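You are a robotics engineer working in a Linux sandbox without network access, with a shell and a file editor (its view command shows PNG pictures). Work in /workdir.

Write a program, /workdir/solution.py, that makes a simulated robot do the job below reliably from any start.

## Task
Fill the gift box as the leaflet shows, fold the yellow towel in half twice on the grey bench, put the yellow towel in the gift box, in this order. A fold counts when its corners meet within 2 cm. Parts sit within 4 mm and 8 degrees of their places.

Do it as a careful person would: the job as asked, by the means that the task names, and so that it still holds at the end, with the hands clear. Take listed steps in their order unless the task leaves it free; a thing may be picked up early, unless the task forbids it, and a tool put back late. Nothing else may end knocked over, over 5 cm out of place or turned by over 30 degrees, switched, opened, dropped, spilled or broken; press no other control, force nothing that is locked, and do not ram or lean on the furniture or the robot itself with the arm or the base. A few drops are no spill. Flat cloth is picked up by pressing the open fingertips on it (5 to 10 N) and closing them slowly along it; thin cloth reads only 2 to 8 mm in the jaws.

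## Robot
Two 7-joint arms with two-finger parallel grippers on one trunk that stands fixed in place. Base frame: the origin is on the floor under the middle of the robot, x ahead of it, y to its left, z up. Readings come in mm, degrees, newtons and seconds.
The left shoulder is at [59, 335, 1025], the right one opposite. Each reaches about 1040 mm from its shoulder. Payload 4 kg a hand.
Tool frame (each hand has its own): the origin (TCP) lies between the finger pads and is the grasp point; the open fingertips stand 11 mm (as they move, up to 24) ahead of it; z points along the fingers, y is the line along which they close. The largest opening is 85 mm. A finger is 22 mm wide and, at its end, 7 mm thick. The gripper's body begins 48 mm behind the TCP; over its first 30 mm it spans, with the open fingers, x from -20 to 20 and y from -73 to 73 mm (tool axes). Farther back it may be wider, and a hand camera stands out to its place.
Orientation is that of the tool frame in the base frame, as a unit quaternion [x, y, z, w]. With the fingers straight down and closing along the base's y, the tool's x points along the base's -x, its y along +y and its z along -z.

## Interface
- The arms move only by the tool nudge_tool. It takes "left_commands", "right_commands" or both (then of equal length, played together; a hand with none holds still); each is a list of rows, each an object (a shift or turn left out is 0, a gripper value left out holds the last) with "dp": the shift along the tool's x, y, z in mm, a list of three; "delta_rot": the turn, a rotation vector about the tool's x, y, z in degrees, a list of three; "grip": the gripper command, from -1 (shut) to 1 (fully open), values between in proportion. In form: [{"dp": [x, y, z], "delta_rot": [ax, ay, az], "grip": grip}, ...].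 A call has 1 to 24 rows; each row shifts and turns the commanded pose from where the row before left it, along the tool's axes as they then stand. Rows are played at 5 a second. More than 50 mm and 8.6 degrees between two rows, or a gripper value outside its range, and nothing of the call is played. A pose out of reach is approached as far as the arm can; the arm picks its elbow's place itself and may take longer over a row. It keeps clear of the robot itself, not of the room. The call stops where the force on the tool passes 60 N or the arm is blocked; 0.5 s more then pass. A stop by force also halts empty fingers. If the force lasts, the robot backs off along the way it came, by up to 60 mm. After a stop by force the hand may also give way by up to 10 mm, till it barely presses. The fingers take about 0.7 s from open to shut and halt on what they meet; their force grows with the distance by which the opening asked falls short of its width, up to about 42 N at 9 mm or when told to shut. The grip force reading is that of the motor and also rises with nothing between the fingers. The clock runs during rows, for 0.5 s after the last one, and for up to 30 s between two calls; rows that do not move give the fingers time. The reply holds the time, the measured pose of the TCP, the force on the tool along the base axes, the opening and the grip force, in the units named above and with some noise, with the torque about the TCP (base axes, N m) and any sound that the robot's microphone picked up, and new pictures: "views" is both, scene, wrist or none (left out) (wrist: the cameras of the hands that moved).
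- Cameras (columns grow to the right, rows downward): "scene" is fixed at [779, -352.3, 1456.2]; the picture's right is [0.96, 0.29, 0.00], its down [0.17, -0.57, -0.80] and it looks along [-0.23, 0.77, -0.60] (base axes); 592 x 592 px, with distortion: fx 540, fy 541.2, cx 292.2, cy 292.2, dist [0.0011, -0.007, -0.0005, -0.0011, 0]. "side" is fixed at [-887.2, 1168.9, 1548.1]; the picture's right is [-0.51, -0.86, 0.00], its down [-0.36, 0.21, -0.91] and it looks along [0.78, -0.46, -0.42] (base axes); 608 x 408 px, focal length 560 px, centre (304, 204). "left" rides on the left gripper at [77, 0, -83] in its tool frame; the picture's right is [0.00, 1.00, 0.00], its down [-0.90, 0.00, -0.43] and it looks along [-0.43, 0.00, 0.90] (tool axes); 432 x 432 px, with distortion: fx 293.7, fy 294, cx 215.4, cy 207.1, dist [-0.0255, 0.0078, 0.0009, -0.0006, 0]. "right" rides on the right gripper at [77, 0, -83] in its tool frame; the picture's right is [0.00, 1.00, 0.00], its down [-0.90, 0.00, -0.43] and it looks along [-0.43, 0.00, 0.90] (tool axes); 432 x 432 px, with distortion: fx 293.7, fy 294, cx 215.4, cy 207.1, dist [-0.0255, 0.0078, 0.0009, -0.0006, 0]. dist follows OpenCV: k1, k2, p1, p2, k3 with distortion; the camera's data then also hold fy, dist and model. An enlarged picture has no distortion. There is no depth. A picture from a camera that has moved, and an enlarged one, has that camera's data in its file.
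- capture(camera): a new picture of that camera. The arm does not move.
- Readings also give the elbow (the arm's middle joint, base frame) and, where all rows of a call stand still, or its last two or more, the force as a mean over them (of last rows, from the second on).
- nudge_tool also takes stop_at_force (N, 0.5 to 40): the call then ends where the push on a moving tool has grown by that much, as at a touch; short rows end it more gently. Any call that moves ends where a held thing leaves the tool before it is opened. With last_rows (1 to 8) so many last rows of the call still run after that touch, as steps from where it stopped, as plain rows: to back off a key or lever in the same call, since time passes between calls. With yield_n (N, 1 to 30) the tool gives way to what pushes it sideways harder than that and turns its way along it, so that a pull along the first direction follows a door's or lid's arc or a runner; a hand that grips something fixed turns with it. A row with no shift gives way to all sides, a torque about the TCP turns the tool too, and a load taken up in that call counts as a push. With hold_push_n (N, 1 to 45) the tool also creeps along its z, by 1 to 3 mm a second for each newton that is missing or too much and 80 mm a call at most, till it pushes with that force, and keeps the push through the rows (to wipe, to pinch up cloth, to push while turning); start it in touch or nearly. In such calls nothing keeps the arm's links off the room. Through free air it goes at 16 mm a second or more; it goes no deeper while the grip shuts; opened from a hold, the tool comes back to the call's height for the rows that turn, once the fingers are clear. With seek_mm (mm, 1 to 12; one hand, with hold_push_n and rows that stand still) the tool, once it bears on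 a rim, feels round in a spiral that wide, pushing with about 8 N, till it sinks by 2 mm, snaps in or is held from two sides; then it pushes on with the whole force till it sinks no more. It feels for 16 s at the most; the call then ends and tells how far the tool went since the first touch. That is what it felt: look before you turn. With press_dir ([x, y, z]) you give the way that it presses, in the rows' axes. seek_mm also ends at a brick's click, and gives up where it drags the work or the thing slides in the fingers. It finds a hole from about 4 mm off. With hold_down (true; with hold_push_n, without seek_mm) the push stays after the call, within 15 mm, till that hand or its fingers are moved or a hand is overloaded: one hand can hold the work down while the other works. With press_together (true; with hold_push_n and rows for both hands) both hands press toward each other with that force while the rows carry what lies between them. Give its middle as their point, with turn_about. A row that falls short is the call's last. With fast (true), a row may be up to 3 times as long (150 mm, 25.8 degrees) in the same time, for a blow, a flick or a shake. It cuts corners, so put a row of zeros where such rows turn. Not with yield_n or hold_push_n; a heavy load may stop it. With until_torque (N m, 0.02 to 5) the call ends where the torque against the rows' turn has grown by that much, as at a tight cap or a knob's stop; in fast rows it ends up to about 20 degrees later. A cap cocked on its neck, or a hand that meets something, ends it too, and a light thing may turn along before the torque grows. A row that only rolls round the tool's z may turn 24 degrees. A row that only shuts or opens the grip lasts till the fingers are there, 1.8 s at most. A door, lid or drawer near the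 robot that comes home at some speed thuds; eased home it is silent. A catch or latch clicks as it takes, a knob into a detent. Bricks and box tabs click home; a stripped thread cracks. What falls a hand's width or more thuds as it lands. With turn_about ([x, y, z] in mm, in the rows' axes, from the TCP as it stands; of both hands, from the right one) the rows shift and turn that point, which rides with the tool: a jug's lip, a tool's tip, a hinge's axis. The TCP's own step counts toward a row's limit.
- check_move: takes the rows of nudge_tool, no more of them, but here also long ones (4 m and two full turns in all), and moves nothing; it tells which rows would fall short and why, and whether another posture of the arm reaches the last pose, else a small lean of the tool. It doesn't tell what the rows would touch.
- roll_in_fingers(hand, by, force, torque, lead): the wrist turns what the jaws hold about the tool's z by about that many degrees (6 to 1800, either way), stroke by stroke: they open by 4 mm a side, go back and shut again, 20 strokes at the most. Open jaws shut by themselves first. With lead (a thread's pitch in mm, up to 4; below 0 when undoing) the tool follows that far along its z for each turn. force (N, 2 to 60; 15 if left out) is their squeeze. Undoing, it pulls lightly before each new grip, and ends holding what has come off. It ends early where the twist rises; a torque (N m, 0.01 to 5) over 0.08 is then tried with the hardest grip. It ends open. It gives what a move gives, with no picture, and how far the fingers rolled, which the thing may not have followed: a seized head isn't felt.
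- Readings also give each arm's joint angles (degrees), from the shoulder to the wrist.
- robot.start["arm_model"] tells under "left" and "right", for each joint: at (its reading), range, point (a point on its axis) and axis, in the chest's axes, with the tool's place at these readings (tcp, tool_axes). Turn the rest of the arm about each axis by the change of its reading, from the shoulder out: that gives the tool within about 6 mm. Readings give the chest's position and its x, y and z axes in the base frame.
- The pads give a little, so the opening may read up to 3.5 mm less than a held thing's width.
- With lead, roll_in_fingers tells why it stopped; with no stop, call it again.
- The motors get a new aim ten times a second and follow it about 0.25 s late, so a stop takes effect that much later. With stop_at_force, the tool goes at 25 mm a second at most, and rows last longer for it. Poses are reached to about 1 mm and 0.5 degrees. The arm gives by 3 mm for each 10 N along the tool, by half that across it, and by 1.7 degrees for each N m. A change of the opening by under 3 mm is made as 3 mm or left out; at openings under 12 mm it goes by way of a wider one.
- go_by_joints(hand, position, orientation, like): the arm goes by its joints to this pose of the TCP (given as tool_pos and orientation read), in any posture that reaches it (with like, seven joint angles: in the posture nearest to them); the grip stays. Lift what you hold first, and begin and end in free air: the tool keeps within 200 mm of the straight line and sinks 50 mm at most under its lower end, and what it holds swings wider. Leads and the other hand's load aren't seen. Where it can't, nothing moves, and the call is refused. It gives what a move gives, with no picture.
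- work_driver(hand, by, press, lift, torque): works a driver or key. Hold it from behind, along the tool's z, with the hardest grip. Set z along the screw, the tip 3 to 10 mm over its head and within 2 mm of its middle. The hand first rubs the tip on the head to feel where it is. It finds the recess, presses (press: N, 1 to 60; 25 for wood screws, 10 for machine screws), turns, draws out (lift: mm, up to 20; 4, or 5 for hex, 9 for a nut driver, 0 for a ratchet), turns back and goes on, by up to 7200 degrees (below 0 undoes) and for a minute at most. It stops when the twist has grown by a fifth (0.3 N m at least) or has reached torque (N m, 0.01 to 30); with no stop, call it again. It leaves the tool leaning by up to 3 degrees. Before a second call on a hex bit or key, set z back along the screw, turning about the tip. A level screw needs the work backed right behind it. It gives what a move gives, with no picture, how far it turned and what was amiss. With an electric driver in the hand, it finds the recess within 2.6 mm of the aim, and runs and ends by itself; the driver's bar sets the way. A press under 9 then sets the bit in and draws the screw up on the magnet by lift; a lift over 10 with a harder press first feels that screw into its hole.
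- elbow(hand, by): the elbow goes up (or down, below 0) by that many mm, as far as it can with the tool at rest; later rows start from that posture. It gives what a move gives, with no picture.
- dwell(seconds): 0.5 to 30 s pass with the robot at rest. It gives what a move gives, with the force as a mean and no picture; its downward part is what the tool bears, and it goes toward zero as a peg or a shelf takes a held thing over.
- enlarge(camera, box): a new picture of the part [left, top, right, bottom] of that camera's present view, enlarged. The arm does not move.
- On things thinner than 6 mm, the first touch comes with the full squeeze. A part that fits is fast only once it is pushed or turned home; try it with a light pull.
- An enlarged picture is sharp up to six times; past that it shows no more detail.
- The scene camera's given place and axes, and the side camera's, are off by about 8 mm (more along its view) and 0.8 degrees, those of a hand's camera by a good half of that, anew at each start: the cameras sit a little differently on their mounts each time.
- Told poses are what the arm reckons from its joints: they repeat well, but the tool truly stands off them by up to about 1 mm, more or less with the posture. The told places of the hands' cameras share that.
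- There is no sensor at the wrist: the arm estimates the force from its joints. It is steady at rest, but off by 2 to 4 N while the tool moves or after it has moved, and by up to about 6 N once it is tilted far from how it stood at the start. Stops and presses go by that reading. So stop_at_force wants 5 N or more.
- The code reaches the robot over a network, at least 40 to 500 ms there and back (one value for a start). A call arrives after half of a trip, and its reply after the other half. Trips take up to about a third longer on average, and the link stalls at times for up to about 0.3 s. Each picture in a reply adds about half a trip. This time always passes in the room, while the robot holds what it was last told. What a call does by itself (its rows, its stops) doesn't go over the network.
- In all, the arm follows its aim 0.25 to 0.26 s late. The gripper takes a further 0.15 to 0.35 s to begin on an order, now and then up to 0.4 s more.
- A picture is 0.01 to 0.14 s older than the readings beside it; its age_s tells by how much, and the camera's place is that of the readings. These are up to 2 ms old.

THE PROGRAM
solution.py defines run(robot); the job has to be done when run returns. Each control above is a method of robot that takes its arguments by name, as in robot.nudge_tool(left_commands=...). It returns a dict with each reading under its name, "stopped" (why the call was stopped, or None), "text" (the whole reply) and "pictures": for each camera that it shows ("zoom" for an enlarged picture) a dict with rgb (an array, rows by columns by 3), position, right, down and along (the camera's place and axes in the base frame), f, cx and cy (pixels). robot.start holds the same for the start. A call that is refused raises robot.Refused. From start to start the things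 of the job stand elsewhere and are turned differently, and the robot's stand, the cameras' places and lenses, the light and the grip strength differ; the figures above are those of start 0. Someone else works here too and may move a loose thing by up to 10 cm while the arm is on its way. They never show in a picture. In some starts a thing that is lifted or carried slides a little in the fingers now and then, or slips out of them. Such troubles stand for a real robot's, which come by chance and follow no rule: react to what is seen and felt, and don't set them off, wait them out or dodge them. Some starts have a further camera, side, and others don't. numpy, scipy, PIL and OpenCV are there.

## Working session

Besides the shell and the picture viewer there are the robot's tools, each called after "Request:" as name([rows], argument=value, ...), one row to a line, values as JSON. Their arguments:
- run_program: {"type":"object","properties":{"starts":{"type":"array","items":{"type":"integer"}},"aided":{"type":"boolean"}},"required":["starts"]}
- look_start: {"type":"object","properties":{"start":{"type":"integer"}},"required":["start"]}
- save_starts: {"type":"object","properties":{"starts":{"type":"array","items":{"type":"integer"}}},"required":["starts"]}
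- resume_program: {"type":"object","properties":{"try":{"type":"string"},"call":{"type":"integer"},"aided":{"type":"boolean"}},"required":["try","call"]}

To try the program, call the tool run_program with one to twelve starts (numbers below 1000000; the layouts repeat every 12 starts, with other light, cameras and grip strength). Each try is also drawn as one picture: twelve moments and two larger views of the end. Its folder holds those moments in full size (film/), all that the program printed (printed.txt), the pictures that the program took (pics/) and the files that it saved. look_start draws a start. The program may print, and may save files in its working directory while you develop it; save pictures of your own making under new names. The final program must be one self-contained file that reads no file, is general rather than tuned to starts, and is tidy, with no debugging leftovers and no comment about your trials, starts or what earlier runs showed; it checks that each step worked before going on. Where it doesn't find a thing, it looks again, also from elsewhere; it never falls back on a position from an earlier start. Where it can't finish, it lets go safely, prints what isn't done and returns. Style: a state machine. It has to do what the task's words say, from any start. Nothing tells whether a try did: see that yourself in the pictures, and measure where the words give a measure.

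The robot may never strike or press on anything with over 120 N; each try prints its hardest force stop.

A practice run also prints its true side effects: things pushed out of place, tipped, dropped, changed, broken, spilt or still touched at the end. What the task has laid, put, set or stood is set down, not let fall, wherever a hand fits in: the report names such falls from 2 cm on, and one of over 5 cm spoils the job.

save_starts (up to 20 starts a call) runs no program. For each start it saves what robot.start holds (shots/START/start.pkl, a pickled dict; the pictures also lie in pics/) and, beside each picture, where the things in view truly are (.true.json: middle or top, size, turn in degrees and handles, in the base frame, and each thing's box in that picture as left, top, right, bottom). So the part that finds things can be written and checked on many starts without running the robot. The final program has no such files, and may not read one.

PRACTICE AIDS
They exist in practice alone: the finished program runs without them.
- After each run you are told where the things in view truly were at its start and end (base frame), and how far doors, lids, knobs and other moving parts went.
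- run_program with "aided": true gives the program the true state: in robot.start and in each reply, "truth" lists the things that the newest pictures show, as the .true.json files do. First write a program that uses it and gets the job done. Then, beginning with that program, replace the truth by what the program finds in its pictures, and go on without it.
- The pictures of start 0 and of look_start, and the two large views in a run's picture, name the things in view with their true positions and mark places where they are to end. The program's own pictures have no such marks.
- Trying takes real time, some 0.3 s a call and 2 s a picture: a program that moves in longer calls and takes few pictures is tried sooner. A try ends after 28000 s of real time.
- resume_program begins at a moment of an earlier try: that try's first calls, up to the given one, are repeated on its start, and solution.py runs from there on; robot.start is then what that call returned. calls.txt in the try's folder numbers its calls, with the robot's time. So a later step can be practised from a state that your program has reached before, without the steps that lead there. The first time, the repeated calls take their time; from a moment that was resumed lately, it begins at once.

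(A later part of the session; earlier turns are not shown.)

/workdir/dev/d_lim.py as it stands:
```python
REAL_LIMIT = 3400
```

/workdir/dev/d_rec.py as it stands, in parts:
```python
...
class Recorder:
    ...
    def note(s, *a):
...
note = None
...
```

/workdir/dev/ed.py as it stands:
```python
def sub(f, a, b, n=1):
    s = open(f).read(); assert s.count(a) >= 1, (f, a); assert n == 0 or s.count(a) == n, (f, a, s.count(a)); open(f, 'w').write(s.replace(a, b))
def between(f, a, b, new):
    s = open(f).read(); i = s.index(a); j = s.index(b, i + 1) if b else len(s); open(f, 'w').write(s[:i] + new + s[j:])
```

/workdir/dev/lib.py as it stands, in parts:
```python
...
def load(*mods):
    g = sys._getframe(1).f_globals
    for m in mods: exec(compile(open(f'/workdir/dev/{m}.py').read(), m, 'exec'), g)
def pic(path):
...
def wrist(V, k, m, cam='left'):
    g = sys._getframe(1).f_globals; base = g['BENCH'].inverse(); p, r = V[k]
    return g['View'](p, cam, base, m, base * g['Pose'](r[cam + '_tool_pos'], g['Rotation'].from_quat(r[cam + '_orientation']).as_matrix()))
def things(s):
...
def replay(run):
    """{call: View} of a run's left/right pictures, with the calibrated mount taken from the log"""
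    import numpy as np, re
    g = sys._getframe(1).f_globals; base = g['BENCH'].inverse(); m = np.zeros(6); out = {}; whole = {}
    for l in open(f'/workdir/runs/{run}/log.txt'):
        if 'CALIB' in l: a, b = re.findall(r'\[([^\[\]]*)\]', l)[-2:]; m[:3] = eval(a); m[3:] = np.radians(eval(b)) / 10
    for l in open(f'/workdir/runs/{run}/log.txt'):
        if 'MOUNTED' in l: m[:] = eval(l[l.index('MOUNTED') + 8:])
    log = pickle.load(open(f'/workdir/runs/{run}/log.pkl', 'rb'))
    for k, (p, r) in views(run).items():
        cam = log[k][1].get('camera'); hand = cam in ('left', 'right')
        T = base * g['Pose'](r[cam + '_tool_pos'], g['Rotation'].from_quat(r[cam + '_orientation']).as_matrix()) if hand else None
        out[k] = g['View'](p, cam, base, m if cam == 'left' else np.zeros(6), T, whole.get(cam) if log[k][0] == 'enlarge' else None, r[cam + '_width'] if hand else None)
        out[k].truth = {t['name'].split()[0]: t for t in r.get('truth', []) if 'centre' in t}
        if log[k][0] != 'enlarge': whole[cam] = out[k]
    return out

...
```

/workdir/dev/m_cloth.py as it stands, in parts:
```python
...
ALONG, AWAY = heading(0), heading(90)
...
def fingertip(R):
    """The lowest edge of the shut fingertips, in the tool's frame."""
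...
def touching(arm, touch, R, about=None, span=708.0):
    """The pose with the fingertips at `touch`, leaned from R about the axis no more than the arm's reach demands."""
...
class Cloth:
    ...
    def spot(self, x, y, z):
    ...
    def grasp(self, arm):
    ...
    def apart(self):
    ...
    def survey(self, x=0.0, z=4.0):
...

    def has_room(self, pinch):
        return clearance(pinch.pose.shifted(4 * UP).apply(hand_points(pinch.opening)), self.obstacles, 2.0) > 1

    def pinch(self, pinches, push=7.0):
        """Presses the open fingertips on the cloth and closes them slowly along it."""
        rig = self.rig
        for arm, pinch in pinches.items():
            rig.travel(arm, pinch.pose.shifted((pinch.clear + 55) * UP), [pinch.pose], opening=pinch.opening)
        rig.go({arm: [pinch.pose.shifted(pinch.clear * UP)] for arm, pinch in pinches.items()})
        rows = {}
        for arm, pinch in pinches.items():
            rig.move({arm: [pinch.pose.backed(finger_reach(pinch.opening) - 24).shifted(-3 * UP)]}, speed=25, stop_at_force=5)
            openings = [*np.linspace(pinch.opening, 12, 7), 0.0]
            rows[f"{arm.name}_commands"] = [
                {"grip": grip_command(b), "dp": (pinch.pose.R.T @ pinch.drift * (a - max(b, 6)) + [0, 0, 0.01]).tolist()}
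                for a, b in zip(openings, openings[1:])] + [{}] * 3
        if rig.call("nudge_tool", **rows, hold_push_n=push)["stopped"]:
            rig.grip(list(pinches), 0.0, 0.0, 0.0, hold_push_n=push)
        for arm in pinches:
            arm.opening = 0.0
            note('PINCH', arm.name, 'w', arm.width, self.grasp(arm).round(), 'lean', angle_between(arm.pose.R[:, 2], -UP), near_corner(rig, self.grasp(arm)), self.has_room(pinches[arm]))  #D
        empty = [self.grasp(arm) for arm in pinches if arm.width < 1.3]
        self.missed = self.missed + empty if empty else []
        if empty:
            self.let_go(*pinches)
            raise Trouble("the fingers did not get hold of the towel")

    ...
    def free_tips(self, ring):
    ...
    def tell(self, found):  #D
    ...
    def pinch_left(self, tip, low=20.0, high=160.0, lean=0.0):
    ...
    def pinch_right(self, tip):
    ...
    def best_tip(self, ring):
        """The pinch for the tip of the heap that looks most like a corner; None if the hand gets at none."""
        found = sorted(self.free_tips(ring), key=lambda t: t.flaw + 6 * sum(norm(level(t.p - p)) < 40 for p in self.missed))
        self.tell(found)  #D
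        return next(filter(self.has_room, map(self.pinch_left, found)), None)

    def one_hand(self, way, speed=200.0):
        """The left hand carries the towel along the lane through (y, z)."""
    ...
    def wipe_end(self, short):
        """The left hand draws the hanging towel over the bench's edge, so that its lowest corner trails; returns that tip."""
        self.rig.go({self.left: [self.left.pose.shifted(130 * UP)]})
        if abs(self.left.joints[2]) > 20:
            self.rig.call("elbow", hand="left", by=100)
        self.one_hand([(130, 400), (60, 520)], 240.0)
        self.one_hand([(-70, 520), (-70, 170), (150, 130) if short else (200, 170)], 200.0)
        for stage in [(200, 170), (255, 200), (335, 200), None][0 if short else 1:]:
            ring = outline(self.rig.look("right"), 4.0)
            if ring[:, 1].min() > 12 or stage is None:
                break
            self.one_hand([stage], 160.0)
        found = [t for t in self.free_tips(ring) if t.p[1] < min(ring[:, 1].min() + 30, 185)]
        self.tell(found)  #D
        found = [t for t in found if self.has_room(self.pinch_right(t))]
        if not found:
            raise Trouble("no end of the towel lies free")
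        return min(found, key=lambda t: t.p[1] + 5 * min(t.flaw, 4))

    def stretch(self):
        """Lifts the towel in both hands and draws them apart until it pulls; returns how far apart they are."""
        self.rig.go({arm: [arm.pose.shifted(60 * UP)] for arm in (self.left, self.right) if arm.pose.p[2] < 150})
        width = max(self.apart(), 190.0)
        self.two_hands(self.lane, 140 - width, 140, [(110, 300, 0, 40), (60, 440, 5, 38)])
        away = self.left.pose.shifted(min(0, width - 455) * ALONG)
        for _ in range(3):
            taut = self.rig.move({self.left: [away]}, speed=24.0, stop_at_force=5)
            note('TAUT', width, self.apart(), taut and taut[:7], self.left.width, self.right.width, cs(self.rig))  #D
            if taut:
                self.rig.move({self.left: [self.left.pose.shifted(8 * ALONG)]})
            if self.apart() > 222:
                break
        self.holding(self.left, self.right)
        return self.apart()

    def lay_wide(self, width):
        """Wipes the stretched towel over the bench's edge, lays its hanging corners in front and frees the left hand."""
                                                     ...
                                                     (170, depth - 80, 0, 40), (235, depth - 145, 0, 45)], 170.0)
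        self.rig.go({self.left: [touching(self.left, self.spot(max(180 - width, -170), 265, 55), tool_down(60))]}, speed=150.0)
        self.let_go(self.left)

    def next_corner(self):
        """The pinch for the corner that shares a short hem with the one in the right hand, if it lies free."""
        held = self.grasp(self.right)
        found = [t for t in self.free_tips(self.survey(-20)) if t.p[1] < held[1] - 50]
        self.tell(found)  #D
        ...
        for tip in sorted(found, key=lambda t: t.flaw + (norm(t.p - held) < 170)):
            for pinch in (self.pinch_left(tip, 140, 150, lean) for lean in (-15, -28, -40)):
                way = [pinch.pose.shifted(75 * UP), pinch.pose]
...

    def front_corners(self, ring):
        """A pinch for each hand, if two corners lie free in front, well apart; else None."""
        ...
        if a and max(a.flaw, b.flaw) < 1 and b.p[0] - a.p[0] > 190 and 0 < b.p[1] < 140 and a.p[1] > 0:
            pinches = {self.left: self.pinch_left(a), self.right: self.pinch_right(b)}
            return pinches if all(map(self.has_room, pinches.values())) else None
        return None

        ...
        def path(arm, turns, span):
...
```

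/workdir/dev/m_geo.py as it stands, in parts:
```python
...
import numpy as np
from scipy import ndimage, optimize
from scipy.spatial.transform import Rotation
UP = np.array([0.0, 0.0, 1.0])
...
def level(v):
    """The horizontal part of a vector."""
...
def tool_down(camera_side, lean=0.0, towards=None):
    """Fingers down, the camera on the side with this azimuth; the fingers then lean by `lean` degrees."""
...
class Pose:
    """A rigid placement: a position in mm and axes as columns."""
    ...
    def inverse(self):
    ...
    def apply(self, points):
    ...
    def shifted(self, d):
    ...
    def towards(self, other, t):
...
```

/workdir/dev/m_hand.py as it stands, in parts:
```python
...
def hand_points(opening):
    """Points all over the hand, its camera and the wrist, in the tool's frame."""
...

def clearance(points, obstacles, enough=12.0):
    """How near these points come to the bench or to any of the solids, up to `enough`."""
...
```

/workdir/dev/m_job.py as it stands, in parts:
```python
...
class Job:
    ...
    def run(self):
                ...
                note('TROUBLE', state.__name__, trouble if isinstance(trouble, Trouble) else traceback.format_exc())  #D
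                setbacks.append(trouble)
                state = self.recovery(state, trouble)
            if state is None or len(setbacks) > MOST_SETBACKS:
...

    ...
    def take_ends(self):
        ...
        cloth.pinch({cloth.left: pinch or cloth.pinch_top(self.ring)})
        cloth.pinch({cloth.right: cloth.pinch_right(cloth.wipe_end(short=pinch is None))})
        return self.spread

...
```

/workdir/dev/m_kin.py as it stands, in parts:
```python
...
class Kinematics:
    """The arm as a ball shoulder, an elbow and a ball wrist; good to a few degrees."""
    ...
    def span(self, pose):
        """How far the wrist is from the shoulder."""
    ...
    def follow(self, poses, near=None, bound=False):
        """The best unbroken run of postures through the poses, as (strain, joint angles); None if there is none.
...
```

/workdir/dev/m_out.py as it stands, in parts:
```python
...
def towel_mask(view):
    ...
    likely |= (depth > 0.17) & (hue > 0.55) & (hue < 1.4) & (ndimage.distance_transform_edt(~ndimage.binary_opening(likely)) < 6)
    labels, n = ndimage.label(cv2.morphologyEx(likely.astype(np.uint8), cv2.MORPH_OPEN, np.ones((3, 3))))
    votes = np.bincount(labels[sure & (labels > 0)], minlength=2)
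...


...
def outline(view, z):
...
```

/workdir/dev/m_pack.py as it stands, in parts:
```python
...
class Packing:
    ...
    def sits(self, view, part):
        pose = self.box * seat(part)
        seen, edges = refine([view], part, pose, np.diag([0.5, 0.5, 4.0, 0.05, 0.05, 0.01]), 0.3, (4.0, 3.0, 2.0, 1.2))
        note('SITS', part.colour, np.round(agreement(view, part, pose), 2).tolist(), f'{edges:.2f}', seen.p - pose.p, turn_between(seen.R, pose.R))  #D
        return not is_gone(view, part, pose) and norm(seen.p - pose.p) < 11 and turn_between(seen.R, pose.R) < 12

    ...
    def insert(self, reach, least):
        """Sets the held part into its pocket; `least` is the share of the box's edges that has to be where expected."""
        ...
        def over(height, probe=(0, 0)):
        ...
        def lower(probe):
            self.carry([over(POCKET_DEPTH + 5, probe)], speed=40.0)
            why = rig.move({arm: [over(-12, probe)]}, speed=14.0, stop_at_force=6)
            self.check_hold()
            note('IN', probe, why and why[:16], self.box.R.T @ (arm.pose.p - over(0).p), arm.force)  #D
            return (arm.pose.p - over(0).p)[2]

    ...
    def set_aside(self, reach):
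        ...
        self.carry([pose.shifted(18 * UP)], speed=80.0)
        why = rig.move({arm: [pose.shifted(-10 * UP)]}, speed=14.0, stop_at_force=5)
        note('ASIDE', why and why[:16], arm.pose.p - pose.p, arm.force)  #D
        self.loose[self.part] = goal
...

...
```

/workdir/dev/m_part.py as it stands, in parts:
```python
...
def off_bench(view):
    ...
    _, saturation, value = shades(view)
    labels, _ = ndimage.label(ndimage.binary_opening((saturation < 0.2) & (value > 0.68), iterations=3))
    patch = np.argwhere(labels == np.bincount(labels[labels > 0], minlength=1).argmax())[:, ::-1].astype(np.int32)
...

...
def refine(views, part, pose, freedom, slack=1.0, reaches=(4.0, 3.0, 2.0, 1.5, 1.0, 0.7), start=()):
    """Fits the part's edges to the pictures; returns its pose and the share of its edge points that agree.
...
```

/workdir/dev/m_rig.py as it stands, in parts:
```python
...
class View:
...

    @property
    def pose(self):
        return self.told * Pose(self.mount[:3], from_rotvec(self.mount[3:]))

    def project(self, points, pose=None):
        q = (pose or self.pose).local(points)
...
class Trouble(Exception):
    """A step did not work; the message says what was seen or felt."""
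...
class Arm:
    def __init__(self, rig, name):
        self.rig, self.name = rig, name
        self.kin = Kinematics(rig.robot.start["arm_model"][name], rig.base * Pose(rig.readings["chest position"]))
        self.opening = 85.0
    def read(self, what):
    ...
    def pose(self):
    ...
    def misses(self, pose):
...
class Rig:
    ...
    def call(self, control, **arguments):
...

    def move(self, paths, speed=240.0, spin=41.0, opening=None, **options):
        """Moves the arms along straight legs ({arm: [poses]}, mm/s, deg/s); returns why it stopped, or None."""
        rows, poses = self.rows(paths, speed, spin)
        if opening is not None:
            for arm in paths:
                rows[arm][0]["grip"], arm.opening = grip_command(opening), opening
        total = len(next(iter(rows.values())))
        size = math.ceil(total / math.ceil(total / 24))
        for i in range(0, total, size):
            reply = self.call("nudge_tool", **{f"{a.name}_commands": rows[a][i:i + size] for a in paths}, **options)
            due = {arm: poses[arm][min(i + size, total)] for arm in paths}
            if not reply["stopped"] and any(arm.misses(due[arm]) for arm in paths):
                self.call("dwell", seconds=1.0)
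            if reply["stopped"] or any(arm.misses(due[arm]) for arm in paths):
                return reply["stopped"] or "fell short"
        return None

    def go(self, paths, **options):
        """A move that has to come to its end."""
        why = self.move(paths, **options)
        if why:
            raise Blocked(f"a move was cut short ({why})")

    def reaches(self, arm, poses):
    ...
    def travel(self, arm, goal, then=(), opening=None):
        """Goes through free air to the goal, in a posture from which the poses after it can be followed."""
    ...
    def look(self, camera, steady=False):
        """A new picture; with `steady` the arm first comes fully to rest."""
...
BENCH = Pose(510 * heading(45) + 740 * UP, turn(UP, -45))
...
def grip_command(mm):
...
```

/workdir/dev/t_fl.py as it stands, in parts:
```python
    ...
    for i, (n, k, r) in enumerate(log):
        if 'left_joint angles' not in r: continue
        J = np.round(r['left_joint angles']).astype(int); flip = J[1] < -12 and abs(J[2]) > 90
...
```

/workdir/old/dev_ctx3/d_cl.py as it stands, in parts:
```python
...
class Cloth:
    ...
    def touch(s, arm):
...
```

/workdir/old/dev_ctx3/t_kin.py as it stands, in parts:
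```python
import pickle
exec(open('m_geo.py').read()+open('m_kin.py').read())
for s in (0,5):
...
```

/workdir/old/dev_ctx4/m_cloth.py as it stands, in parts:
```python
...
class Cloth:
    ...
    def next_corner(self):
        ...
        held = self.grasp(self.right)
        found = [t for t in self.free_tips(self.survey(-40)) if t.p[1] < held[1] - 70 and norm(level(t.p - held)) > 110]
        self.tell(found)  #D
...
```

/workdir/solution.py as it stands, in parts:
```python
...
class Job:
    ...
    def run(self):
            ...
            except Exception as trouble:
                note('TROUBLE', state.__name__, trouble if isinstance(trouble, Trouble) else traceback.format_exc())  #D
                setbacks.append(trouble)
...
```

```bash
cd /workdir/dev; cat > /tmp/e1.py <<'E'
import sys; sys.path.insert(0,'/workdir/dev')
from ed import *
sub('m_geo.py','from scipy import ndimage, optimize','from scipy import ndimage, optimize, spatial')
sub('m_hand.py','def clearance(points','''def hands_gap(a, b):
    """How near hands at these two poses come to each other, up to 60 mm."""
    points = hand_points(60)[::2]
    return min(60.0, spatial.cKDTree(a.apply(points)).query(b.apply(points), distance_upper_bound=60)[0].min())


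def clearance(points''')
between('m_rig.py','    def move(self, paths','    def go(self','''    def move(self, paths, speed=240.0, spin=41.0, opening=None, **options):
        """Moves the arms along straight legs ({arm: [poses]}, mm/s, deg/s); returns why it stopped, or None.

        Where the hands come very near each other they creep, and stop at a touch."""
        rows, poses = self.rows(paths, speed, spin)
        if opening is not None:
            for arm in paths:
                rows[arm][0]["grip"], arm.opening = grip_command(opening), opening
        total = len(next(iter(rows.values())))
        gaps = [hands_gap(*pair) for pair in zip(*(poses.get(arm, [arm.pose] * (total + 1)) for arm in (self.left, self.right)))]
        size = 2 if min(gaps[1:]) < 10 else math.ceil(total / math.ceil(total / 24))
        if size == 2 and total > 2: note('NEARHANDS', np.round(gaps).astype(int).tolist())  #D
        for i in range(0, total, size):
            guard = {"stop_at_force": 12} if min(gaps[i + 1:i + size + 1]) < 10 else {}
            reply = self.call("nudge_tool", **{f"{a.name}_commands": rows[a][i:i + size] for a in paths}, **{**guard, **options})
            due = {arm: poses[arm][min(i + size, total)] for arm in paths}
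            if not reply["stopped"] and any(arm.misses(due[arm]) for arm in paths):
                self.call("dwell", seconds=1.0)
            if reply["stopped"] or any(arm.misses(due[arm]) for arm in paths):
                return reply["stopped"] or "fell short"
        return None

''')
between('m_cloth.py','    def has_room(self','    def pinch(self','''    def has_room(self, pinch, other):
        """Whether the pinch keeps clear of the things on the bench, and of the other hand at this pose."""
        return (clearance(pinch.pose.shifted(4 * UP).apply(hand_points(pinch.opening)), self.obstacles, 2.0) > 1
                and all(hands_gap(pinch.pose.shifted(z * UP), other) > 26 for z in (0, 40, 80)))

''')
sub('m_cloth.py',", self.has_room(pinches[arm]))  #D",", hands_gap(self.left.pose, self.right.pose))  #D")
sub('m_cloth.py','return next(filter(self.has_room, map(self.pinch_left, found)), None)','return next((pinch for pinch in map(self.pinch_left, found) if self.has_room(pinch, self.right.pose)), None)')
between('m_cloth.py','        for stage in [(200, 170)','    def stretch(','''        for stage in [(200, 170), (255, 200), (335, 200), None][0 if short else 1:]:
            ring = outline(self.rig.look("right"), 4.0)
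            if ring[:, 1].min() > 12 or stage is None:
                found = [t for t in self.free_tips(ring) if t.p[1] < min(ring[:, 1].min() + 30, 185)]
                self.tell(found)  #D
                for pinch in map(self.pinch_right, sorted(found, key=lambda t: t.p[1] + 5 * min(t.flaw, 4))):
                    if self.has_room(pinch, self.left.pose):
                        return pinch
                if stage is None or not found:
                    break
            self.one_hand([stage], 160.0)
        raise Trouble("no end of the towel lies free")

''')
sub('m_cloth.py','so that its lowest corner trails; returns that tip.','so that its lowest corner trails; returns the pinch for it.')
sub('m_job.py','cloth.pinch({cloth.right: cloth.pinch_right(cloth.wipe_end(short=pinch is None))})','cloth.pinch({cloth.right: cloth.wipe_end(short=pinch is None)})')
sub('m_cloth.py','''        self.rig.go({arm: [arm.pose.shifted(60 * UP)] for arm in (self.left, self.right) if arm.pose.p[2] < 150})
''','''        ways = {arm: [arm.pose.shifted(60 * UP)] for arm in (self.left, self.right) if arm.pose.p[2] < 150}
        if self.left in ways and self.apart() < 230:
            ways[self.left] = [self.left.pose.shifted(60 * UP - 35 * ALONG)]
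        self.rig.go(ways)
''')
sub('m_cloth.py','''        self.rig.go({self.left: [touching(self.left, self.spot(max(180 - width, -170), 265, 55), tool_down(60))]}, speed=150.0)
''','''        self.rig.go({self.left: [touching(self.left, self.spot(max(180 - width, -170), 265, 55), tool_down(60))],
                     self.right: [touching(self.right, self.grasp(self.right), tool_down(95, 45, 90), ALONG, 712)]}, speed=150.0)
''')
between('m_cloth.py','            for pinch in (self.pinch_left(tip, 140','    def front_corners','''            for side, lean in ((140, -15), (140, -28), (170, -28), (175, -40)):
                pinch = self.pinch_left(tip, side, side + 10, lean)
                if self.has_room(pinch, self.right.pose):
                    self.rig.travel(self.left, pinch.pose.shifted(170 * UP - 70 * ALONG), [pinch.pose], opening=pinch.opening)
                    return pinch
        return None

''')
sub('m_cloth.py','"""The pinch for the corner that shares a short hem with the one in the right hand, if it lies free."""','"""Brings the left hand near the corner that shares a short hem with the one in the right hand; returns its pinch, or None."""')
sub('m_cloth.py','''            pinches = {self.left: self.pinch_left(a), self.right: self.pinch_right(b)}
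            return pinches if all(map(self.has_room, pinches.values())) else None
''','''            left, right = self.pinch_left(a), self.pinch_right(b)
            if self.has_room(left, right.pose) and self.has_room(right, left.pose):
                return {self.left: left, self.right: right}
''')
sub('m_cloth.py','self.survey(-20)','self.survey(-40)')
E
python3 /tmp/e1.py; cat > t_hh3.py <<'E'
from lib import *
import re
load('m_geo','m_kin','m_rig','d_exp','m_col','m_out','m_box','m_part','m_hand','m_plan','m_pack','m_cloth')
base=BENCH.inverse()
class A: pass
def along(a,b,c,d): return min(hands_gap(a.towards(b,t),c.towards(d,t)) for t in np.linspace(0,1,12))
for a in '043_start58:402 043_start58:561 043_start55:315 043_start59:356 043_start51:373 041_start39:110 041_start43:147 041_start42:83 041_start47:165'.split():
    run,c=a.split(':'); c=int(c)
    log=pickle.load(open(f'/workdir/runs/{run}/log.pkl','rb')); acc={}
    for n,k,r in log[:c-8 if c==561 else c-1]: acc.update(r)
    arms={}
    for h in('left','right'):
        x=A(); x.name=h; x.kin=Kinematics(log[0][2]['arm_model'][h],base*Pose(log[0][2]['chest position'])); x.pose=base*Pose(acc[h+'_tool_pos'],Rotation.from_quat(acc[h+'_orientation']).as_matrix()); x.q=acc[h+'_joint angles']; arms[h]=x
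    L,R=arms['left'],arms['right']; held=R.pose.apply(fingertip(R.pose.R)); tip=level(L.pose.apply(fingertip(L.pose.R))) if c!=561 else np.array([130,117.,0])
    lane=held[0]-160
    Rp=touching(R,held,tool_down(95,45,90),ALONG,712); S=Pose([lane-40,95,325],tool_down(90,18))
    for side,lean in ((145,-15),(145,-28),(175,-28),(180,-40)):
        Rl=tool_down(side,lean); P=touching(L,tip,Rl,Rl[:,1],712)
        g=min(hands_gap(P.shifted(z*UP),Rp) for z in (0,40,80))
        if g>26: break
    W=P.shifted(170*UP-70*ALONG); P2=P.shifted([8,8,0]); U=P2.shifted(60*UP-35*ALONG); R2=Rp.shifted(60*UP*(Rp.p[2]<150))
    E=touching(L,np.array([lane-50,110,300.]),tool_down(50,0,90),ALONG); F=touching(R,np.array([lane+140,110,300.]),tool_down(130,40,90),ALONG,712)
    print(a,side,lean,'gap',round(g),'survey',round(hands_gap(S,Rp)),'ways',[round(x) for x in (along(S,W,Rp,Rp),along(W,P.shifted(75*UP),Rp,Rp),along(P2,U,Rp,R2),along(U,E,R2,F))],'span',round(L.kin.span(W)),L.kin.follow([W,P]) is not None)
E
python3 t_hh3.py
```

```text
043_start58:402 180 -40 gap 37 survey 60 ways [60, 37, 58, 39] span 385 True
043_start58:561 175 -28 gap 27 survey 60 ways [60, 29, 19, 40] span 421 True
043_start55:315 175 -28 gap 45 survey 60 ways [60, 46, 44, 46] span 394 True
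043_start59:356 145 -28 gap 28 survey 60 ways [60, 30, 37, 46] span 466 True
043_start51:373 145 -15 gap 29 survey 60 ways [60, 30, 25, 36] span 419 True
041_start39:110 175 -28 gap 51 survey 60 ways [60, 52, 45, 46] span 403 True
041_start43:147 145 -28 gap 26 survey 60 ways [60, 28, 39, 46] span 451 True
041_start42:83 145 -15 gap 60 survey 60 ways [60, 60, 60, 46] span 464 True
041_start47:165 145 -15 gap 60 survey 60 ways [60, 60, 60, 46] span 428 True
```

```bash
cd /workdir/dev; echo "REAL_LIMIT = 2900" > d_lim.py; cat > final.py <<'E'
"""builds the clean program: final.py [target]"""
import ast, sys, re, collections
mods = 'm_head m_geo m_kin m_rig m_col m_out m_box m_part m_hand m_plan m_pack m_cloth m_job'.split()
src = ''.join(l for m in mods for l in open(f'/workdir/dev/{m}.py') if not l.rstrip().endswith('#D'))
src = re.sub(r'\n{4,}', '\n\n\n', src); src = re.sub(r'\n\n\n(?=    )', '\n\n', src)
tree = ast.parse(src)
for bad in ('note(', 'truth', 'traceback', '#D', 'open(', 'pickle', 'tell('):
    for l in src.split('\n'):
        if re.search(r'(?<![\w])' + re.escape(bad), l): print('BAD', l)
used = collections.Counter([n.id for n in ast.walk(tree) if isinstance(n, ast.Name) and isinstance(n.ctx, ast.Load)] + [n.attr for n in ast.walk(tree) if isinstance(n, ast.Attribute) and isinstance(n.ctx, ast.Load)])
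defs = [n.name for n in ast.walk(tree) if isinstance(n, (ast.FunctionDef, ast.ClassDef))] + [n.attr for n in ast.walk(tree) if isinstance(n, ast.Attribute) and isinstance(n.ctx, ast.Store)]
defs += [a.name for n in ast.walk(tree) if isinstance(n, (ast.Import, ast.ImportFrom)) for a in n.names if not a.asname] + [n.id for s in tree.body if isinstance(s, ast.Assign) for n in ast.walk(s) if isinstance(n, ast.Name) and isinstance(n.ctx, ast.Store)]
print('unused', sorted({d for d in defs if not used[d] and not d.startswith('__')}))
for f in ast.walk(tree):
    if isinstance(f, ast.FunctionDef):
        st = {n.id for n in ast.walk(f) if isinstance(n, ast.Name) and isinstance(n.ctx, ast.Store)} | {a.arg for a in f.args.args}; ld = {n.id for n in ast.walk(f) if isinstance(n, ast.Name) and isinstance(n.ctx, ast.Load)}
        if st - ld - {'_', 'self'}: print('unused local', f.name, st - ld - {'_', 'self'})
import builtins
known = set(dir(builtins)) | set(defs) | {'np'} | {n.id for n in ast.walk(tree) if isinstance(n, ast.Name) and isinstance(n.ctx, ast.Store)} | {n.arg for n in ast.walk(tree) if isinstance(n, ast.arg)} | {n.name for n in ast.walk(tree) if isinstance(n, ast.ExceptHandler)}
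print('unknown', {n.id for n in ast.walk(tree) if isinstance(n, ast.Name)} - known)
out = sys.argv[1] if sys.argv[1:] else '/workdir/solution.py'
open(out, 'w').write(src); exec(compile(src, out, 'exec'), {}); print(out, len(src.split('\n')), 'lines, longest', max(map(len, src.split('\n'))))
E
cat > m_head.py <<'E'
"""Fills the gift box as its leaflet shows, folds the yellow towel twice on the bench, and lays it in the box.

The left hand's camera finds the box and the parts, and that hand sets them into their pockets. Both hands
open the towel out and fold it; the left one carries it in. `Job`, at the end, is the state machine.
Lengths are in mm, angles in degrees, forces in newtons.
"""

E
python3 final.py /tmp/final.py; ./mj d_lim.py
```

```text
unused ['force']
unused local towel_mask {'n'}
unused local sits {'edges'}
unused local insert {'why'}
unused local set_aside {'why'}
unused local lower {'why'}
unknown set()
/tmp/final.py 2415 lines, longest 157
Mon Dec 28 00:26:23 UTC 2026
```

```bash
cd /workdir/dev; cat > /tmp/e1.py <<'E'
import sys; sys.path.insert(0,'/workdir/dev')
from ed import *
sub('m_out.py','labels, n = ndimage','labels, _ = ndimage')
sub('m_pack.py','seen, edges = refine([view], part, pose, np.diag','seen, _ = refine([view], part, pose, np.diag')
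sub('m_pack.py',""".tolist(), f'{edges:.2f}', seen.p""",""".tolist(), seen.p""")
sub('m_pack.py','            why = rig.move({arm: [over(-12','            rig.move({arm: [over(-12')
sub('m_pack.py',"note('IN', probe, why and why[:16], ","note('IN', probe, ")
sub('m_pack.py','        why = rig.move({arm: [pose.shifted(-10','        rig.move({arm: [pose.shifted(-10')
sub('m_pack.py',"note('ASIDE', why and why[:16], ","note('ASIDE', ")
sub('m_rig.py','''
    @property
    def force(self):
        return self.rig.base.R @ self.read("force")
''','''
    @property  #D
    def force(self):  #D
        return self.rig.base.R @ self.read("force")  #D
''')
sub('m_job.py','''                setbacks.append(trouble)
''','''                print(f"Setback in {state.__name__}: {trouble}.")
                setbacks.append(trouble)
''')
E
python3 /tmp/e1.py; python3 final.py /tmp/final.py; ./mj d_lim.py
```

```text
unused []
unknown set()
/tmp/final.py 2412 lines, longest 157
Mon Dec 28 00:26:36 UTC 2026
```

Request:
run_program(starts=[60,62,64,65,68,69], aided=true)

```text
start 60: the program ran to its end; ended at 958 s after 512 calls; force stops 0; side effects: rally towel is still touched; picture: runs/044_start60/film.png
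truly, at the start (base frame, mm): gift box middle [738.0, 257.0, 758.0], turned 33.0 degrees; orange souvenir cup middle [350.0, 728.0, 780.0], turned -128.0 degrees; green sticker roll middle [271.0, 662.0, 772.0], turned -164.0 degrees; purple pin box middle [140.0, 599.0, 755.0], turned -57.0 degrees; pink bead box middle [412.0, 661.0, 770.0], turned -128.0 degrees; red face paint stick middle [474.0, 711.0, 749.0], turned 45.0 degrees; blue face paint stick middle [225.0, 592.0, 784.0], turned 169.0 degrees; black face paint stick middle [307.0, 552.0, 775.0], turned -155.0 degrees; teal face paint stick middle [289.0, 747.0, 784.0], turned -62.0 degrees; yellow towel middle [533.0, 498.0, 769.0], its own corners [[469.0, 410.0, 744.0], [542.0, 488.0, 742.0], [575.0, 604.0, 756.0], [504.0, 439.0, 800.0]], 16% lying open; grey bench top [912.0, 361.0, 740.0], turned -45.0 degrees; gift box top [779.0, 284.0, 744.0], turned 33.0 degrees; keepsake board middle [308.0, 689.0, 751.0], turned -45.0 degrees
truly, at the end (base frame, mm): gift box middle [738.0, 257.0, 758.0], turned 33.0 degrees; orange souvenir cup middle [694.0, 110.0, 785.0], turned -180.0 degrees; green sticker roll middle [658.0, 166.0, 777.0], turned 163.0 degrees; purple pin box middle [619.0, 224.0, 779.0], turned -147.0 degrees; pink bead box middle [585.0, 278.0, 784.0], turned -147.0 degrees; red face paint stick middle [741.0, 140.0, 789.0], turned -37.0 degrees; blue face paint stick middle [704.0, 196.0, 789.0], turned 112.0 degrees; black face paint stick middle [668.0, 251.0, 789.0], turned 158.0 degrees; teal face paint stick middle [630.0, 308.0, 789.0], turned -118.0 degrees; yellow towel middle [480.0, 504.0, 807.0], its own corners [[527.0, 502.0, 903.0], [355.0, 415.0, 752.0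], [381.0, 359.0, 799.0], [525.0, 604.0, 811.0]], 29% lying open; grey bench top [912.0, 361.0, 740.0], turned -45.0 degrees; gift box top [779.0, 284.0, 744.0], turned 33.0 degrees; keepsake board middle [308.0, 689.0, 751.0], turned -45.0 degrees; leaflet middle [872.0, 589.0, 873.0], turned -47.0 degrees
truly, parts that move: teal mailer front wall turns from 90 (shut) to 0 (open) degrees: 0 at the start, 0 to 0 on the way, 0 at the end; teal mailer right front ear turns from 90 (shut) to 0 (open) degrees: -0 at the start, -0 to -0 on the way, -0 at the end
Setback in take_ends: no end of the towel lies free.
time up

start 62: the program ran to its end; ended at 932 s after 562 calls; force stops 0; side effects: none; picture: runs/044_start62/film.png
truly, at the start (base frame, mm): gift box middle [726.0, 254.0, 758.0], turned 129.0 degrees; orange souvenir cup middle [340.0, 811.0, 780.0], turned -152.0 degrees; green sticker roll middle [185.0, 694.0, 772.0], turned 125.0 degrees; purple pin box middle [248.0, 555.0, 769.0], turned 113.0 degrees; pink bead box middle [271.0, 752.0, 779.0], turned -45.0 degrees; red face paint stick middle [354.0, 644.0, 749.0], turned 43.0 degrees; blue face paint stick middle [132.0, 625.0, 775.0], turned -73.0 degrees; black face paint stick middle [427.0, 757.0, 775.0], turned -8.0 degrees; teal face paint stick middle [285.0, 607.0, 775.0], turned 165.0 degrees; yellow towel middle [484.0, 528.0, 771.0], its own corners [[417.0, 439.0, 744.0], [492.0, 521.0, 742.0], [531.0, 625.0, 753.0], [457.0, 489.0, 812.0]], 17% lying open; grey bench top [877.0, 396.0, 740.0], turned -45.0 degrees; gift box top [695.0, 292.0, 744.0], turned 129.0 degrees; keepsake board middle [272.0, 704.0, 751.0], turned -45.0 degrees
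truly, at the end (base frame, mm): gift box middle [725.0, 254.0, 758.0], turned 130.0 degrees; orange souvenir cup middle [876.0, 228.0, 785.0], turned -122.0 degrees; green sticker roll middle [824.0, 185.0, 777.0], turned 169.0 degrees; purple pin box middle [770.0, 140.0, 779.0], turned 130.0 degrees; pink bead box middle [721.0, 98.0, 784.0], turned -50.0 degrees; red face paint stick middle [840.0, 270.0, 789.0], turned 65.0 degrees; blue face paint stick middle [789.0, 227.0, 789.0], turned -26.0 degrees; black face paint stick middle [739.0, 185.0, 789.0], turned 25.0 degrees; teal face paint stick middle [686.0, 142.0, 789.0], turned -54.0 degrees; yellow towel middle [688.0, 292.0, 757.0], its own corners [[569.0, 277.0, 750.0], [573.0, 293.0, 752.0], [570.0, 281.0, 757.0], [581.0, 276.0, 766.0]], 26% lying open; grey bench top [877.0, 396.0, 740.0], turned -45.0 degrees; gift box top [693.0, 292.0, 744.0], turned 130.0 degrees
Setback in put_in: the left arm finds no way to the place.
Setback in aim_again: the left arm finds no way to the place.
Setback in put_down: the left arm finds no way to the place.
Setback in take: the fingers met something on their way to the teal face paint stick.
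Done: the parts are in their places, and the towel lies folded twice in the box.

start 64: the program ran to its end; ended at 1052 s after 643 calls; force stops 0; side effects: none; picture: runs/044_start64/film.png
truly, at the start (base frame, mm): gift box middle [690.0, 309.0, 758.0], turned 63.0 degrees; orange souvenir cup middle [318.0, 799.0, 780.0], turned -45.0 degrees; green sticker roll middle [223.0, 704.0, 772.0], turned -45.0 degrees; purple pin box middle [136.0, 590.0, 760.0], turned 75.0 degrees; pink bead box middle [247.0, 764.0, 779.0], turned -54.0 degrees; red face paint stick middle [335.0, 738.0, 784.0], turned 172.0 degrees; blue face paint stick middle [193.0, 564.0, 775.0], turned -151.0 degrees; black face paint stick middle [321.0, 867.0, 775.0], turned 73.0 degrees; teal face paint stick middle [276.0, 564.0, 749.0], turned -138.0 degrees; yellow towel middle [493.0, 473.0, 771.0], its own corners [[428.0, 383.0, 743.0], [502.0, 464.0, 743.0], [536.0, 571.0, 750.0], [463.0, 427.0, 811.0]], 17% lying open; grey bench top [877.0, 396.0, 740.0], turned -45.0 degrees; gift box top [712.0, 352.0, 744.0], turned 63.0 degrees; keepsake board middle [272.0, 704.0, 751.0], turned -45.0 degrees
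truly, at the end (base frame, mm): gift box middle [690.0, 309.0, 758.0], turned 63.0 degrees; orange souvenir cup middle [727.0, 159.0, 785.0], turned -34.0 degrees; green sticker roll middle [667.0, 190.0, 777.0], turned -54.0 degrees; purple pin box middle [605.0, 221.0, 779.0], turned 65.0 degrees; pink bead box middle [547.0, 250.0, 784.0], turned -116.0 degrees; red face paint stick middle [752.0, 208.0, 789.0], turned -150.0 degrees; blue face paint stick middle [692.0, 238.0, 789.0], turned 141.0 degrees; black face paint stick middle [633.0, 268.0, 789.0], turned -2.0 degrees; teal face paint stick middle [572.0, 298.0, 789.0], turned -135.0 degrees; yellow towel middle [407.0, 517.0, 746.0], its own corners [[239.0, 550.0, 743.0], [240.0, 555.0, 749.0], [422.0, 352.0, 753.0], [424.0, 342.0, 745.0]], 52% lying open; grey bench top [877.0, 396.0, 740.0], turned -45.0 degrees; gift box top [712.0, 352.0, 744.0], turned 63.0 degrees; leaflet middle [720.0, 724.0, 873.0], turned -47.0 degrees; keepsake board middle [272.0, 704.0, 751.0], turned -45.0 degrees
Setback in take_ends: no end of the towel lies free.
time up

start 65: the program ran to its end; ended at 762 s after 506 calls; force stops 0; side effects: none; picture: runs/044_start65/film.png
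truly, at the start (base frame, mm): gift box middle [774.0, 241.0, 758.0], turned 144.0 degrees; orange souvenir cup middle [335.0, 862.0, 760.0], turned 52.0 degrees; green sticker roll middle [252.0, 726.0, 772.0], turned -12.0 degrees; purple pin box middle [291.0, 532.0, 765.0], turned 38.0 degrees; pink bead box middle [393.0, 779.0, 779.0], turned 42.0 degrees; red face paint stick middle [262.0, 569.0, 784.0], turned 147.0 degrees; blue face paint stick middle [204.0, 655.0, 784.0], turned -140.0 degrees; black face paint stick middle [310.0, 677.0, 784.0], turned -172.0 degrees; teal face paint stick middle [282.0, 649.0, 784.0], turned 12.0 degrees; yellow towel middle [596.0, 437.0, 770.0], its own corners [[531.0, 349.0, 744.0], [603.0, 428.0, 742.0], [640.0, 538.0, 753.0], [564.0, 382.0, 802.0]], 17% lying open; grey bench top [912.0, 361.0, 740.0], turned -45.0 degrees; gift box top [735.0, 270.0, 744.0], turned 144.0 degrees; keepsake board middle [320.0, 703.0, 751.0], turned -49.0 degrees
truly, at the end (base frame, mm): gift box middle [774.0, 241.0, 758.0], turned 144.0 degrees; orange souvenir cup middle [927.0, 253.0, 785.0], turned 28.0 degrees; green sticker roll middle [887.0, 198.0, 777.0], turned 33.0 degrees; purple pin box middle [847.0, 142.0, 779.0], turned 144.0 degrees; pink bead box middle [808.0, 90.0, 784.0], turned -37.0 degrees; red face paint stick middle [883.0, 284.0, 789.0], turned 178.0 degrees; blue face paint stick middle [845.0, 231.0, 789.0], turned 26.0 degrees; black face paint stick middle [805.0, 176.0, 789.0], turned 133.0 degrees; teal face paint stick middle [764.0, 123.0, 789.0], turned 72.0 degrees; yellow towel middle [732.0, 269.0, 756.0], its own corners [[626.0, 225.0, 766.0], [616.0, 235.0, 759.0], [618.0, 236.0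, 752.0], [619.0, 222.0, 747.0]], 27% lying open; grey bench top [912.0, 361.0, 740.0], turned -45.0 degrees; gift box top [735.0, 270.0, 744.0], turned 144.0 degrees
Setback in take_ends: the fingers did not get hold of the towel.
Setback in take_ends: no end of the towel lies free.
Setback in take_ends: no end of the towel lies free.
Done: the parts are in their places, and the towel lies folded twice in the box.

start 68: the program ran to its end; ended at 1774 s after 994 calls; force stops 0; side effects: none; picture: runs/044_start68/film.png
truly, at the start (base frame, mm): gift box middle [751.0, 259.0, 758.0], turned -46.0 degrees; orange souvenir cup middle [234.0, 788.0, 780.0], turned 53.0 degrees; green sticker roll middle [223.0, 612.0, 767.0], turned -132.0 degrees; purple pin box middle [62.0, 738.0, 755.0], turned 28.0 degrees; pink bead box middle [412.0, 775.0, 750.0], turned -128.0 degrees; red face paint stick middle [292.0, 803.0, 784.0], turned -46.0 degrees; blue face paint stick middle [151.0, 659.0, 784.0], turned -165.0 degrees; black face paint stick middle [273.0, 844.0, 784.0], turned 166.0 degrees; teal face paint stick middle [165.0, 761.0, 784.0], turned 3.0 degrees; yellow towel middle [505.0, 584.0, 770.0], its own corners [[443.0, 493.0, 743.0], [511.0, 575.0, 742.0], [542.0, 687.0, 759.0], [481.0, 528.0, 803.0]], 17% lying open; grey bench top [841.0, 431.0, 740.0], turned -45.0 degrees; gift box top [785.0, 223.0, 744.0], turned -46.0 degrees; keepsake board middle [232.0, 744.0, 751.0], turned -45.0 degrees
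truly, at the end (base frame, mm): gift box middle [728.0, 244.0, 758.0], turned -47.0 degrees; orange souvenir cup middle [575.0, 263.0, 785.0], turned -28.0 degrees; green sticker roll middle [626.0, 309.0, 777.0], turned -118.0 degrees; purple pin box middle [62.0, 738.0, 755.0], turned 28.0 degrees; pink bead box middle [1024.0, 376.0, 763.0], turned 153.0 degrees; red face paint stick middle [292.0, 803.0, 784.0], turned -46.0 degrees; blue face paint stick middle [151.0, 659.0, 784.0], turned -165.0 degrees; black face paint stick middle [273.0, 844.0, 784.0], turned 166.0 degrees; teal face paint stick middle [165.0, 761.0, 784.0], turned 3.0 degrees; yellow towel middle [505.0, 584.0, 770.0], its own corners [[443.0, 493.0, 743.0], [511.0, 575.0, 742.0], [542.0, 687.0, 759.0], [481.0, 528.0, 803.0]], 17% lying open; grey bench top [841.0, 431.0, 740.0], turned -45.0 degrees; gift box top [761.0, 208.0, 744.0], turned -47.0 degrees; keepsake board middle [232.0, 744.0, 751.0], turned -45.0 degrees
truly, parts that move: teal mailer left inner wall turns from 90 (shut) to 0 (open) degrees: 0 at the start, 0 to 0 on the way, 0 at the end
Setback in put_in: the left arm finds no way to the place.
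Setback in aim_again: the left arm finds no way to the place.
Setback in put_down: the left arm finds no way to the place.
Setback in choose: the hand cannot get at the bead box.
Setback in choose: the hand cannot get at the bead box.
Setback in choose: the hand cannot get at the bead box.
Setback in choose: the hand cannot get at the bead box.
Setback in choose: the hand cannot get at the bead box.
Setback in choose: the hand cannot get at the bead box.
Setback in choose: the hand cannot get at the bead box.
Setback in choose: the hand cannot get at the bead box.
Setback in choose: the hand cannot get at the bead box.
Setback in choose: the hand cannot get at the bead box.
Setback in choose: the hand cannot get at the bead box.
Setback in choose: the hand cannot get at the bead box.
Setback in choose: the hand cannot get at the bead box.
Setback in choose: the hand cannot get at the bead box.
time up

start 69: the program ran to its end; ended at 968 s after 594 calls; force stops 0; side effects: rally towel is still touched; picture: runs/044_start69/film.png
truly, at the start (base frame, mm): gift box middle [772.0, 237.0, 758.0], turned 106.0 degrees; orange souvenir cup middle [342.0, 820.0, 760.0], turned 36.0 degrees; green sticker roll middle [325.0, 662.0, 772.0], turned -30.0 degrees; purple pin box middle [260.0, 511.0, 760.0], turned 68.0 degrees; pink bead box middle [186.0, 641.0, 750.0], turned 77.0 degrees; red face paint stick middle [322.0, 498.0, 775.0], turned -33.0 degrees; blue face paint stick middle [445.0, 617.0, 775.0], turned -22.0 degrees; black face paint stick middle [476.0, 648.0, 775.0], turned 98.0 degrees; teal face paint stick middle [441.0, 729.0, 784.0], turned 140.0 degrees; yellow towel middle [574.0, 446.0, 762.0], its own corners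 [[506.0, 364.0, 743.0], [589.0, 430.0, 743.0], [626.0, 549.0, 743.0], [438.0, 376.0, 743.0]], 28% lying open; grey bench top [948.0, 325.0, 740.0], turned -45.0 degrees; gift box top [758.0, 284.0, 744.0], turned 106.0 degrees; keepsake board middle [359.0, 660.0, 751.0], turned -45.0 degrees
truly, at the end (base frame, mm): gift box middle [772.0, 237.0, 758.0], turned 106.0 degrees; orange souvenir cup middle [900.0, 151.0, 785.0], turned 177.0 degrees; green sticker roll middle [835.0, 133.0, 777.0], turned -13.0 degrees; purple pin box middle [768.0, 114.0, 779.0], turned 106.0 degrees; pink bead box middle [705.0, 97.0, 784.0], turned -74.0 degrees; red face paint stick middle [885.0, 204.0, 789.0], turned 22.0 degrees; blue face paint stick middle [821.0, 186.0, 789.0], turned -73.0 degrees; black face paint stick middle [756.0, 168.0, 789.0], turned -70.0 degrees; teal face paint stick middle [691.0, 150.0, 789.0], turned 53.0 degrees; yellow towel middle [453.0, 378.0, 1015.0], its own corners [[383.0, 438.0, 1180.0], [397.0, 502.0, 812.0], [533.0, 268.0, 833.0], [496.0, 278.0, 1184.0]], 11% lying open; grey bench top [948.0, 325.0, 740.0], turned -45.0 degrees; gift box top [759.0, 284.0, 744.0], turned 106.0 degrees
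truly, parts that move: teal mailer left front ear turns from 90 (shut) to 0 (open) degrees: -0 at the start, -0 to -0 on the way, -0 at the end; teal mailer right front ear turns from 90 (shut) to 0 (open) degrees: -0 at the start, -0 to -0 on the way, -0 at the end; teal mailer front wall turns from 90 (shut) to 0 (open) degrees: 0 at the start, 0 to 0 on the way, 0 at the end
Setback in set_aside: the left arm finds no way to the place.
Setback in put_down: the left arm finds no way to the place.
time up
```

```bash
cd /workdir/dev; for s in 62 68 69; do echo "== $s"; f=/workdir/runs/044_start$s/log.txt; n=$(grep -n "finds no way" $f | head -1 | cut -d: -f1); sed -n "$((n-12)),$((n+6))p" $f | cut -c1-250; done; grep -c NEARHANDS /workdir/runs/044_*/log.txt; tail -qn1 /workdir/runs/044_*/log.txt
```

```text
== 62
[234 325.7]   . captu {'camera': 'left'}    (1s)
[235 328.3]   . nudge {'stop_at_force': 7} l[285.1, 606.5, 801.5] w41.2 F[-0.8, -0.1, 1.2] J[-19, 36, 45, 123, 137, -38, -136]   (4s)
[236 330.4]   . nudge  l[285.1, 606.5, 801.5] w18.8 F[-0.8, 0.1, 1.3] J[-19, 36, 45, 123, 137, -38, -136]   (4s)
[236 330.4] GRIP 18.8 for 19.0 15.7 [-0.6, -0.5, 1.3] [-0.0, -0.1, -0.2]
[237 332.2]   . nudge  l[284.8, 606.5, 907.0] w18.8 F[0.2, 1.8, -0.9] J[-6, 26, 62, 116, 152, -54, -148]   (4s)
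[237 332.2] STATE put_in
[238 333.3]   . nudge  l[285.0, 606.5, 969.4] w18.8 F[0.4, 0.4, -1.3] J[6, 25, 79, 110, 153, -67, -147]   (3s)
[238 333.3] REFUSED go_by_joints it found no way there; nothing moved
[239 336.3]   . go_by  l[654.1, 682.1, 1098.8] w18.8 F[-0.8, -0.9, -0.2] J[10, 31, 61, 92, 116, -28, -110]   (7s)
[239 336.3] REFUSED go_by_joints it found no way there; nothing moved
[239 336.3] REFUSED go_by_joints it found no way there; nothing moved
[239 336.3] REFUSED go_by_joints it found no way there; nothing moved
[239 336.3] TROUBLE put_in the left arm finds no way to the place
[239 336.3] STATE aim_again
[239 336.3] REFUSED go_by_joints it found no way there; nothing moved
[239 336.3] REFUSED go_by_joints it found no way there; nothing moved
[239 336.3] REFUSED go_by_joints it found no way there; nothing moved
[239 336.3] REFUSED go_by_joints it found no way there; nothing moved
[239 336.3] TROUBLE aim_again the left arm finds no way to the place
== 68
[156 231.3] GRIP 20.0 for 20.0 17.5 [0.1, -0.9, -0.2] [-0.1, 0.2, 0.2]
[157 233.2]   . nudge  l[311.0, 595.4, 898.7] w20.0 F[-1.0, -0.6, -1.5] J[-84, 61, -87, 101, -125, -96, 152]   (4s)
[157 233.2] STATE put_in
[158 234.3]   . nudge  l[319.7, 598.3, 970.5] w20.0 F[-0.6, -0.7, 1.0] J[-83, 56, -91, 92, -131, -103, 156]   (2s)
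[158 234.3] REFUSED go_by_joints it found no way there; nothing moved
[159 237.3]   . go_by  l[522.6, 715.9, 1011.8] w19.6 F[-1.3, -0.1, -0.8] J[-72, 49, -78, 80, -111, -77, 116]   (6s)
[160 240.1]   . go_by  l[677.7, 772.0, 1043.3] w19.6 F[-3.2, 0.2, -0.1] J[-62, 50, -63, 74, -98, -49, 78]   (7s)
[161 242.9]   . go_by  l[806.3, 737.4, 1042.1] w19.6 F[-1.0, 2.2, 0.4] J[-53, 55, -53, 70, -79, -26, 38]   (7s)
[161 242.9] REFUSED go_by_joints it found no way there; nothing moved
[161 242.9] REFUSED go_by_joints it found no way there; nothing moved
[161 242.9] REFUSED go_by_joints it found no way there; nothing moved
[161 242.9] REFUSED go_by_joints it found no way there; nothing moved
[161 242.9] TROUBLE put_in the left arm finds no way to the place
[161 242.9] STATE aim_again
[162 247.3]   . nudge  l[670.7, 228.1, 1152.6] w19.6 F[-1.0, 0.2, -0.7] J[-2, 43, -64, 43, -119, -101, 102]   (9s)
[163 248.5]   . dwell {'seconds': 0.5}    (2s)
[164 248.5]   . captu {'camera': 'left'}    (1s)
[164 248.5] FINDBOX [(0.97, 208), (0.04, 222), (0.07, 87), (0.94, 206)]
[164 248.5] BOX [344.0, 206.0, 0.0] -1.7
== 69
[176 244.2]   . nudge {'stop_at_force': 7} l[254.2, 496.5, 775.0] w44.4 F[1.1, 0.9, 3.0] J[-52, 30, -15, 141, -145, -13, 117]   (4s)
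[177 245.4]   . nudge  l[254.2, 496.4, 775.2] w29.6 F[1.7, 1.8, 2.6] J[-52, 30, -15, 141, -145, -13, 117]   (3s)
[177 245.4] GRIP 29.6 for 30.0 23.0 [-0.1, 2.5, 2.6] [-0.2, 0.1, -0.4]
[178 247.3]   . nudge  l[253.9, 495.5, 881.1] w29.6 F[0.7, -0.7, -0.5] J[-74, 12, -39, 133, -168, -38, 139]   (4s)
[178 247.3] STATE set_aside
[179 249.2]   . nudge  l[253.3, 495.8, 969.7] w29.6 F[-0.2, 0.6, -1.2] J[-133, 4, -94, 122, -174, -58, 149]   (5s)
[179 249.2] REFUSED go_by_joints it found no way there; nothing moved
[180 252.2]   . go_by  l[286.8, 718.5, 1028.4] w29.6 F[0.8, 0.5, -0.2] J[-115, 9, -71, 118, -136, -35, 109]   (7s)
[181 254.7]   . go_by  l[357.8, 808.1, 1112.3] w29.6 F[0.5, -1.7, -1.5] J[-103, 9, -52, 115, -104, -10, 76]   (6s)
[181 254.7] REFUSED go_by_joints it found no way there; nothing moved
[181 254.7] REFUSED go_by_joints it found no way there; nothing moved
[181 254.7] REFUSED go_by_joints it found no way there; nothing moved
[181 254.7] TROUBLE set_aside the left arm finds no way to the place
[181 254.7] STATE put_down
[181 254.7] REFUSED go_by_joints it found no way there; nothing moved
[181 254.7] REFUSED go_by_joints it found no way there; nothing moved
[181 254.7] REFUSED go_by_joints it found no way there; nothing moved
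[181 254.7] REFUSED go_by_joints it found no way there; nothing moved
[181 254.7] TROUBLE put_down the left arm finds no way to the place
/workdir/runs/044_start60/log.txt:0
/workdir/runs/044_start62/log.txt:0
/workdir/runs/044_start64/log.txt:0
/workdir/runs/044_start65/log.txt:0
/workdir/runs/044_start68/log.txt:0
/workdir/runs/044_start69/log.txt:1
[512 957.6] real 2907.4
[549 931.7] real 2469.5
[643 1051.9] real 2903.4
[506 762.3] real 2187.2
[980 1773.6] real 2900.7
[585 968.3] real 2927.5
```

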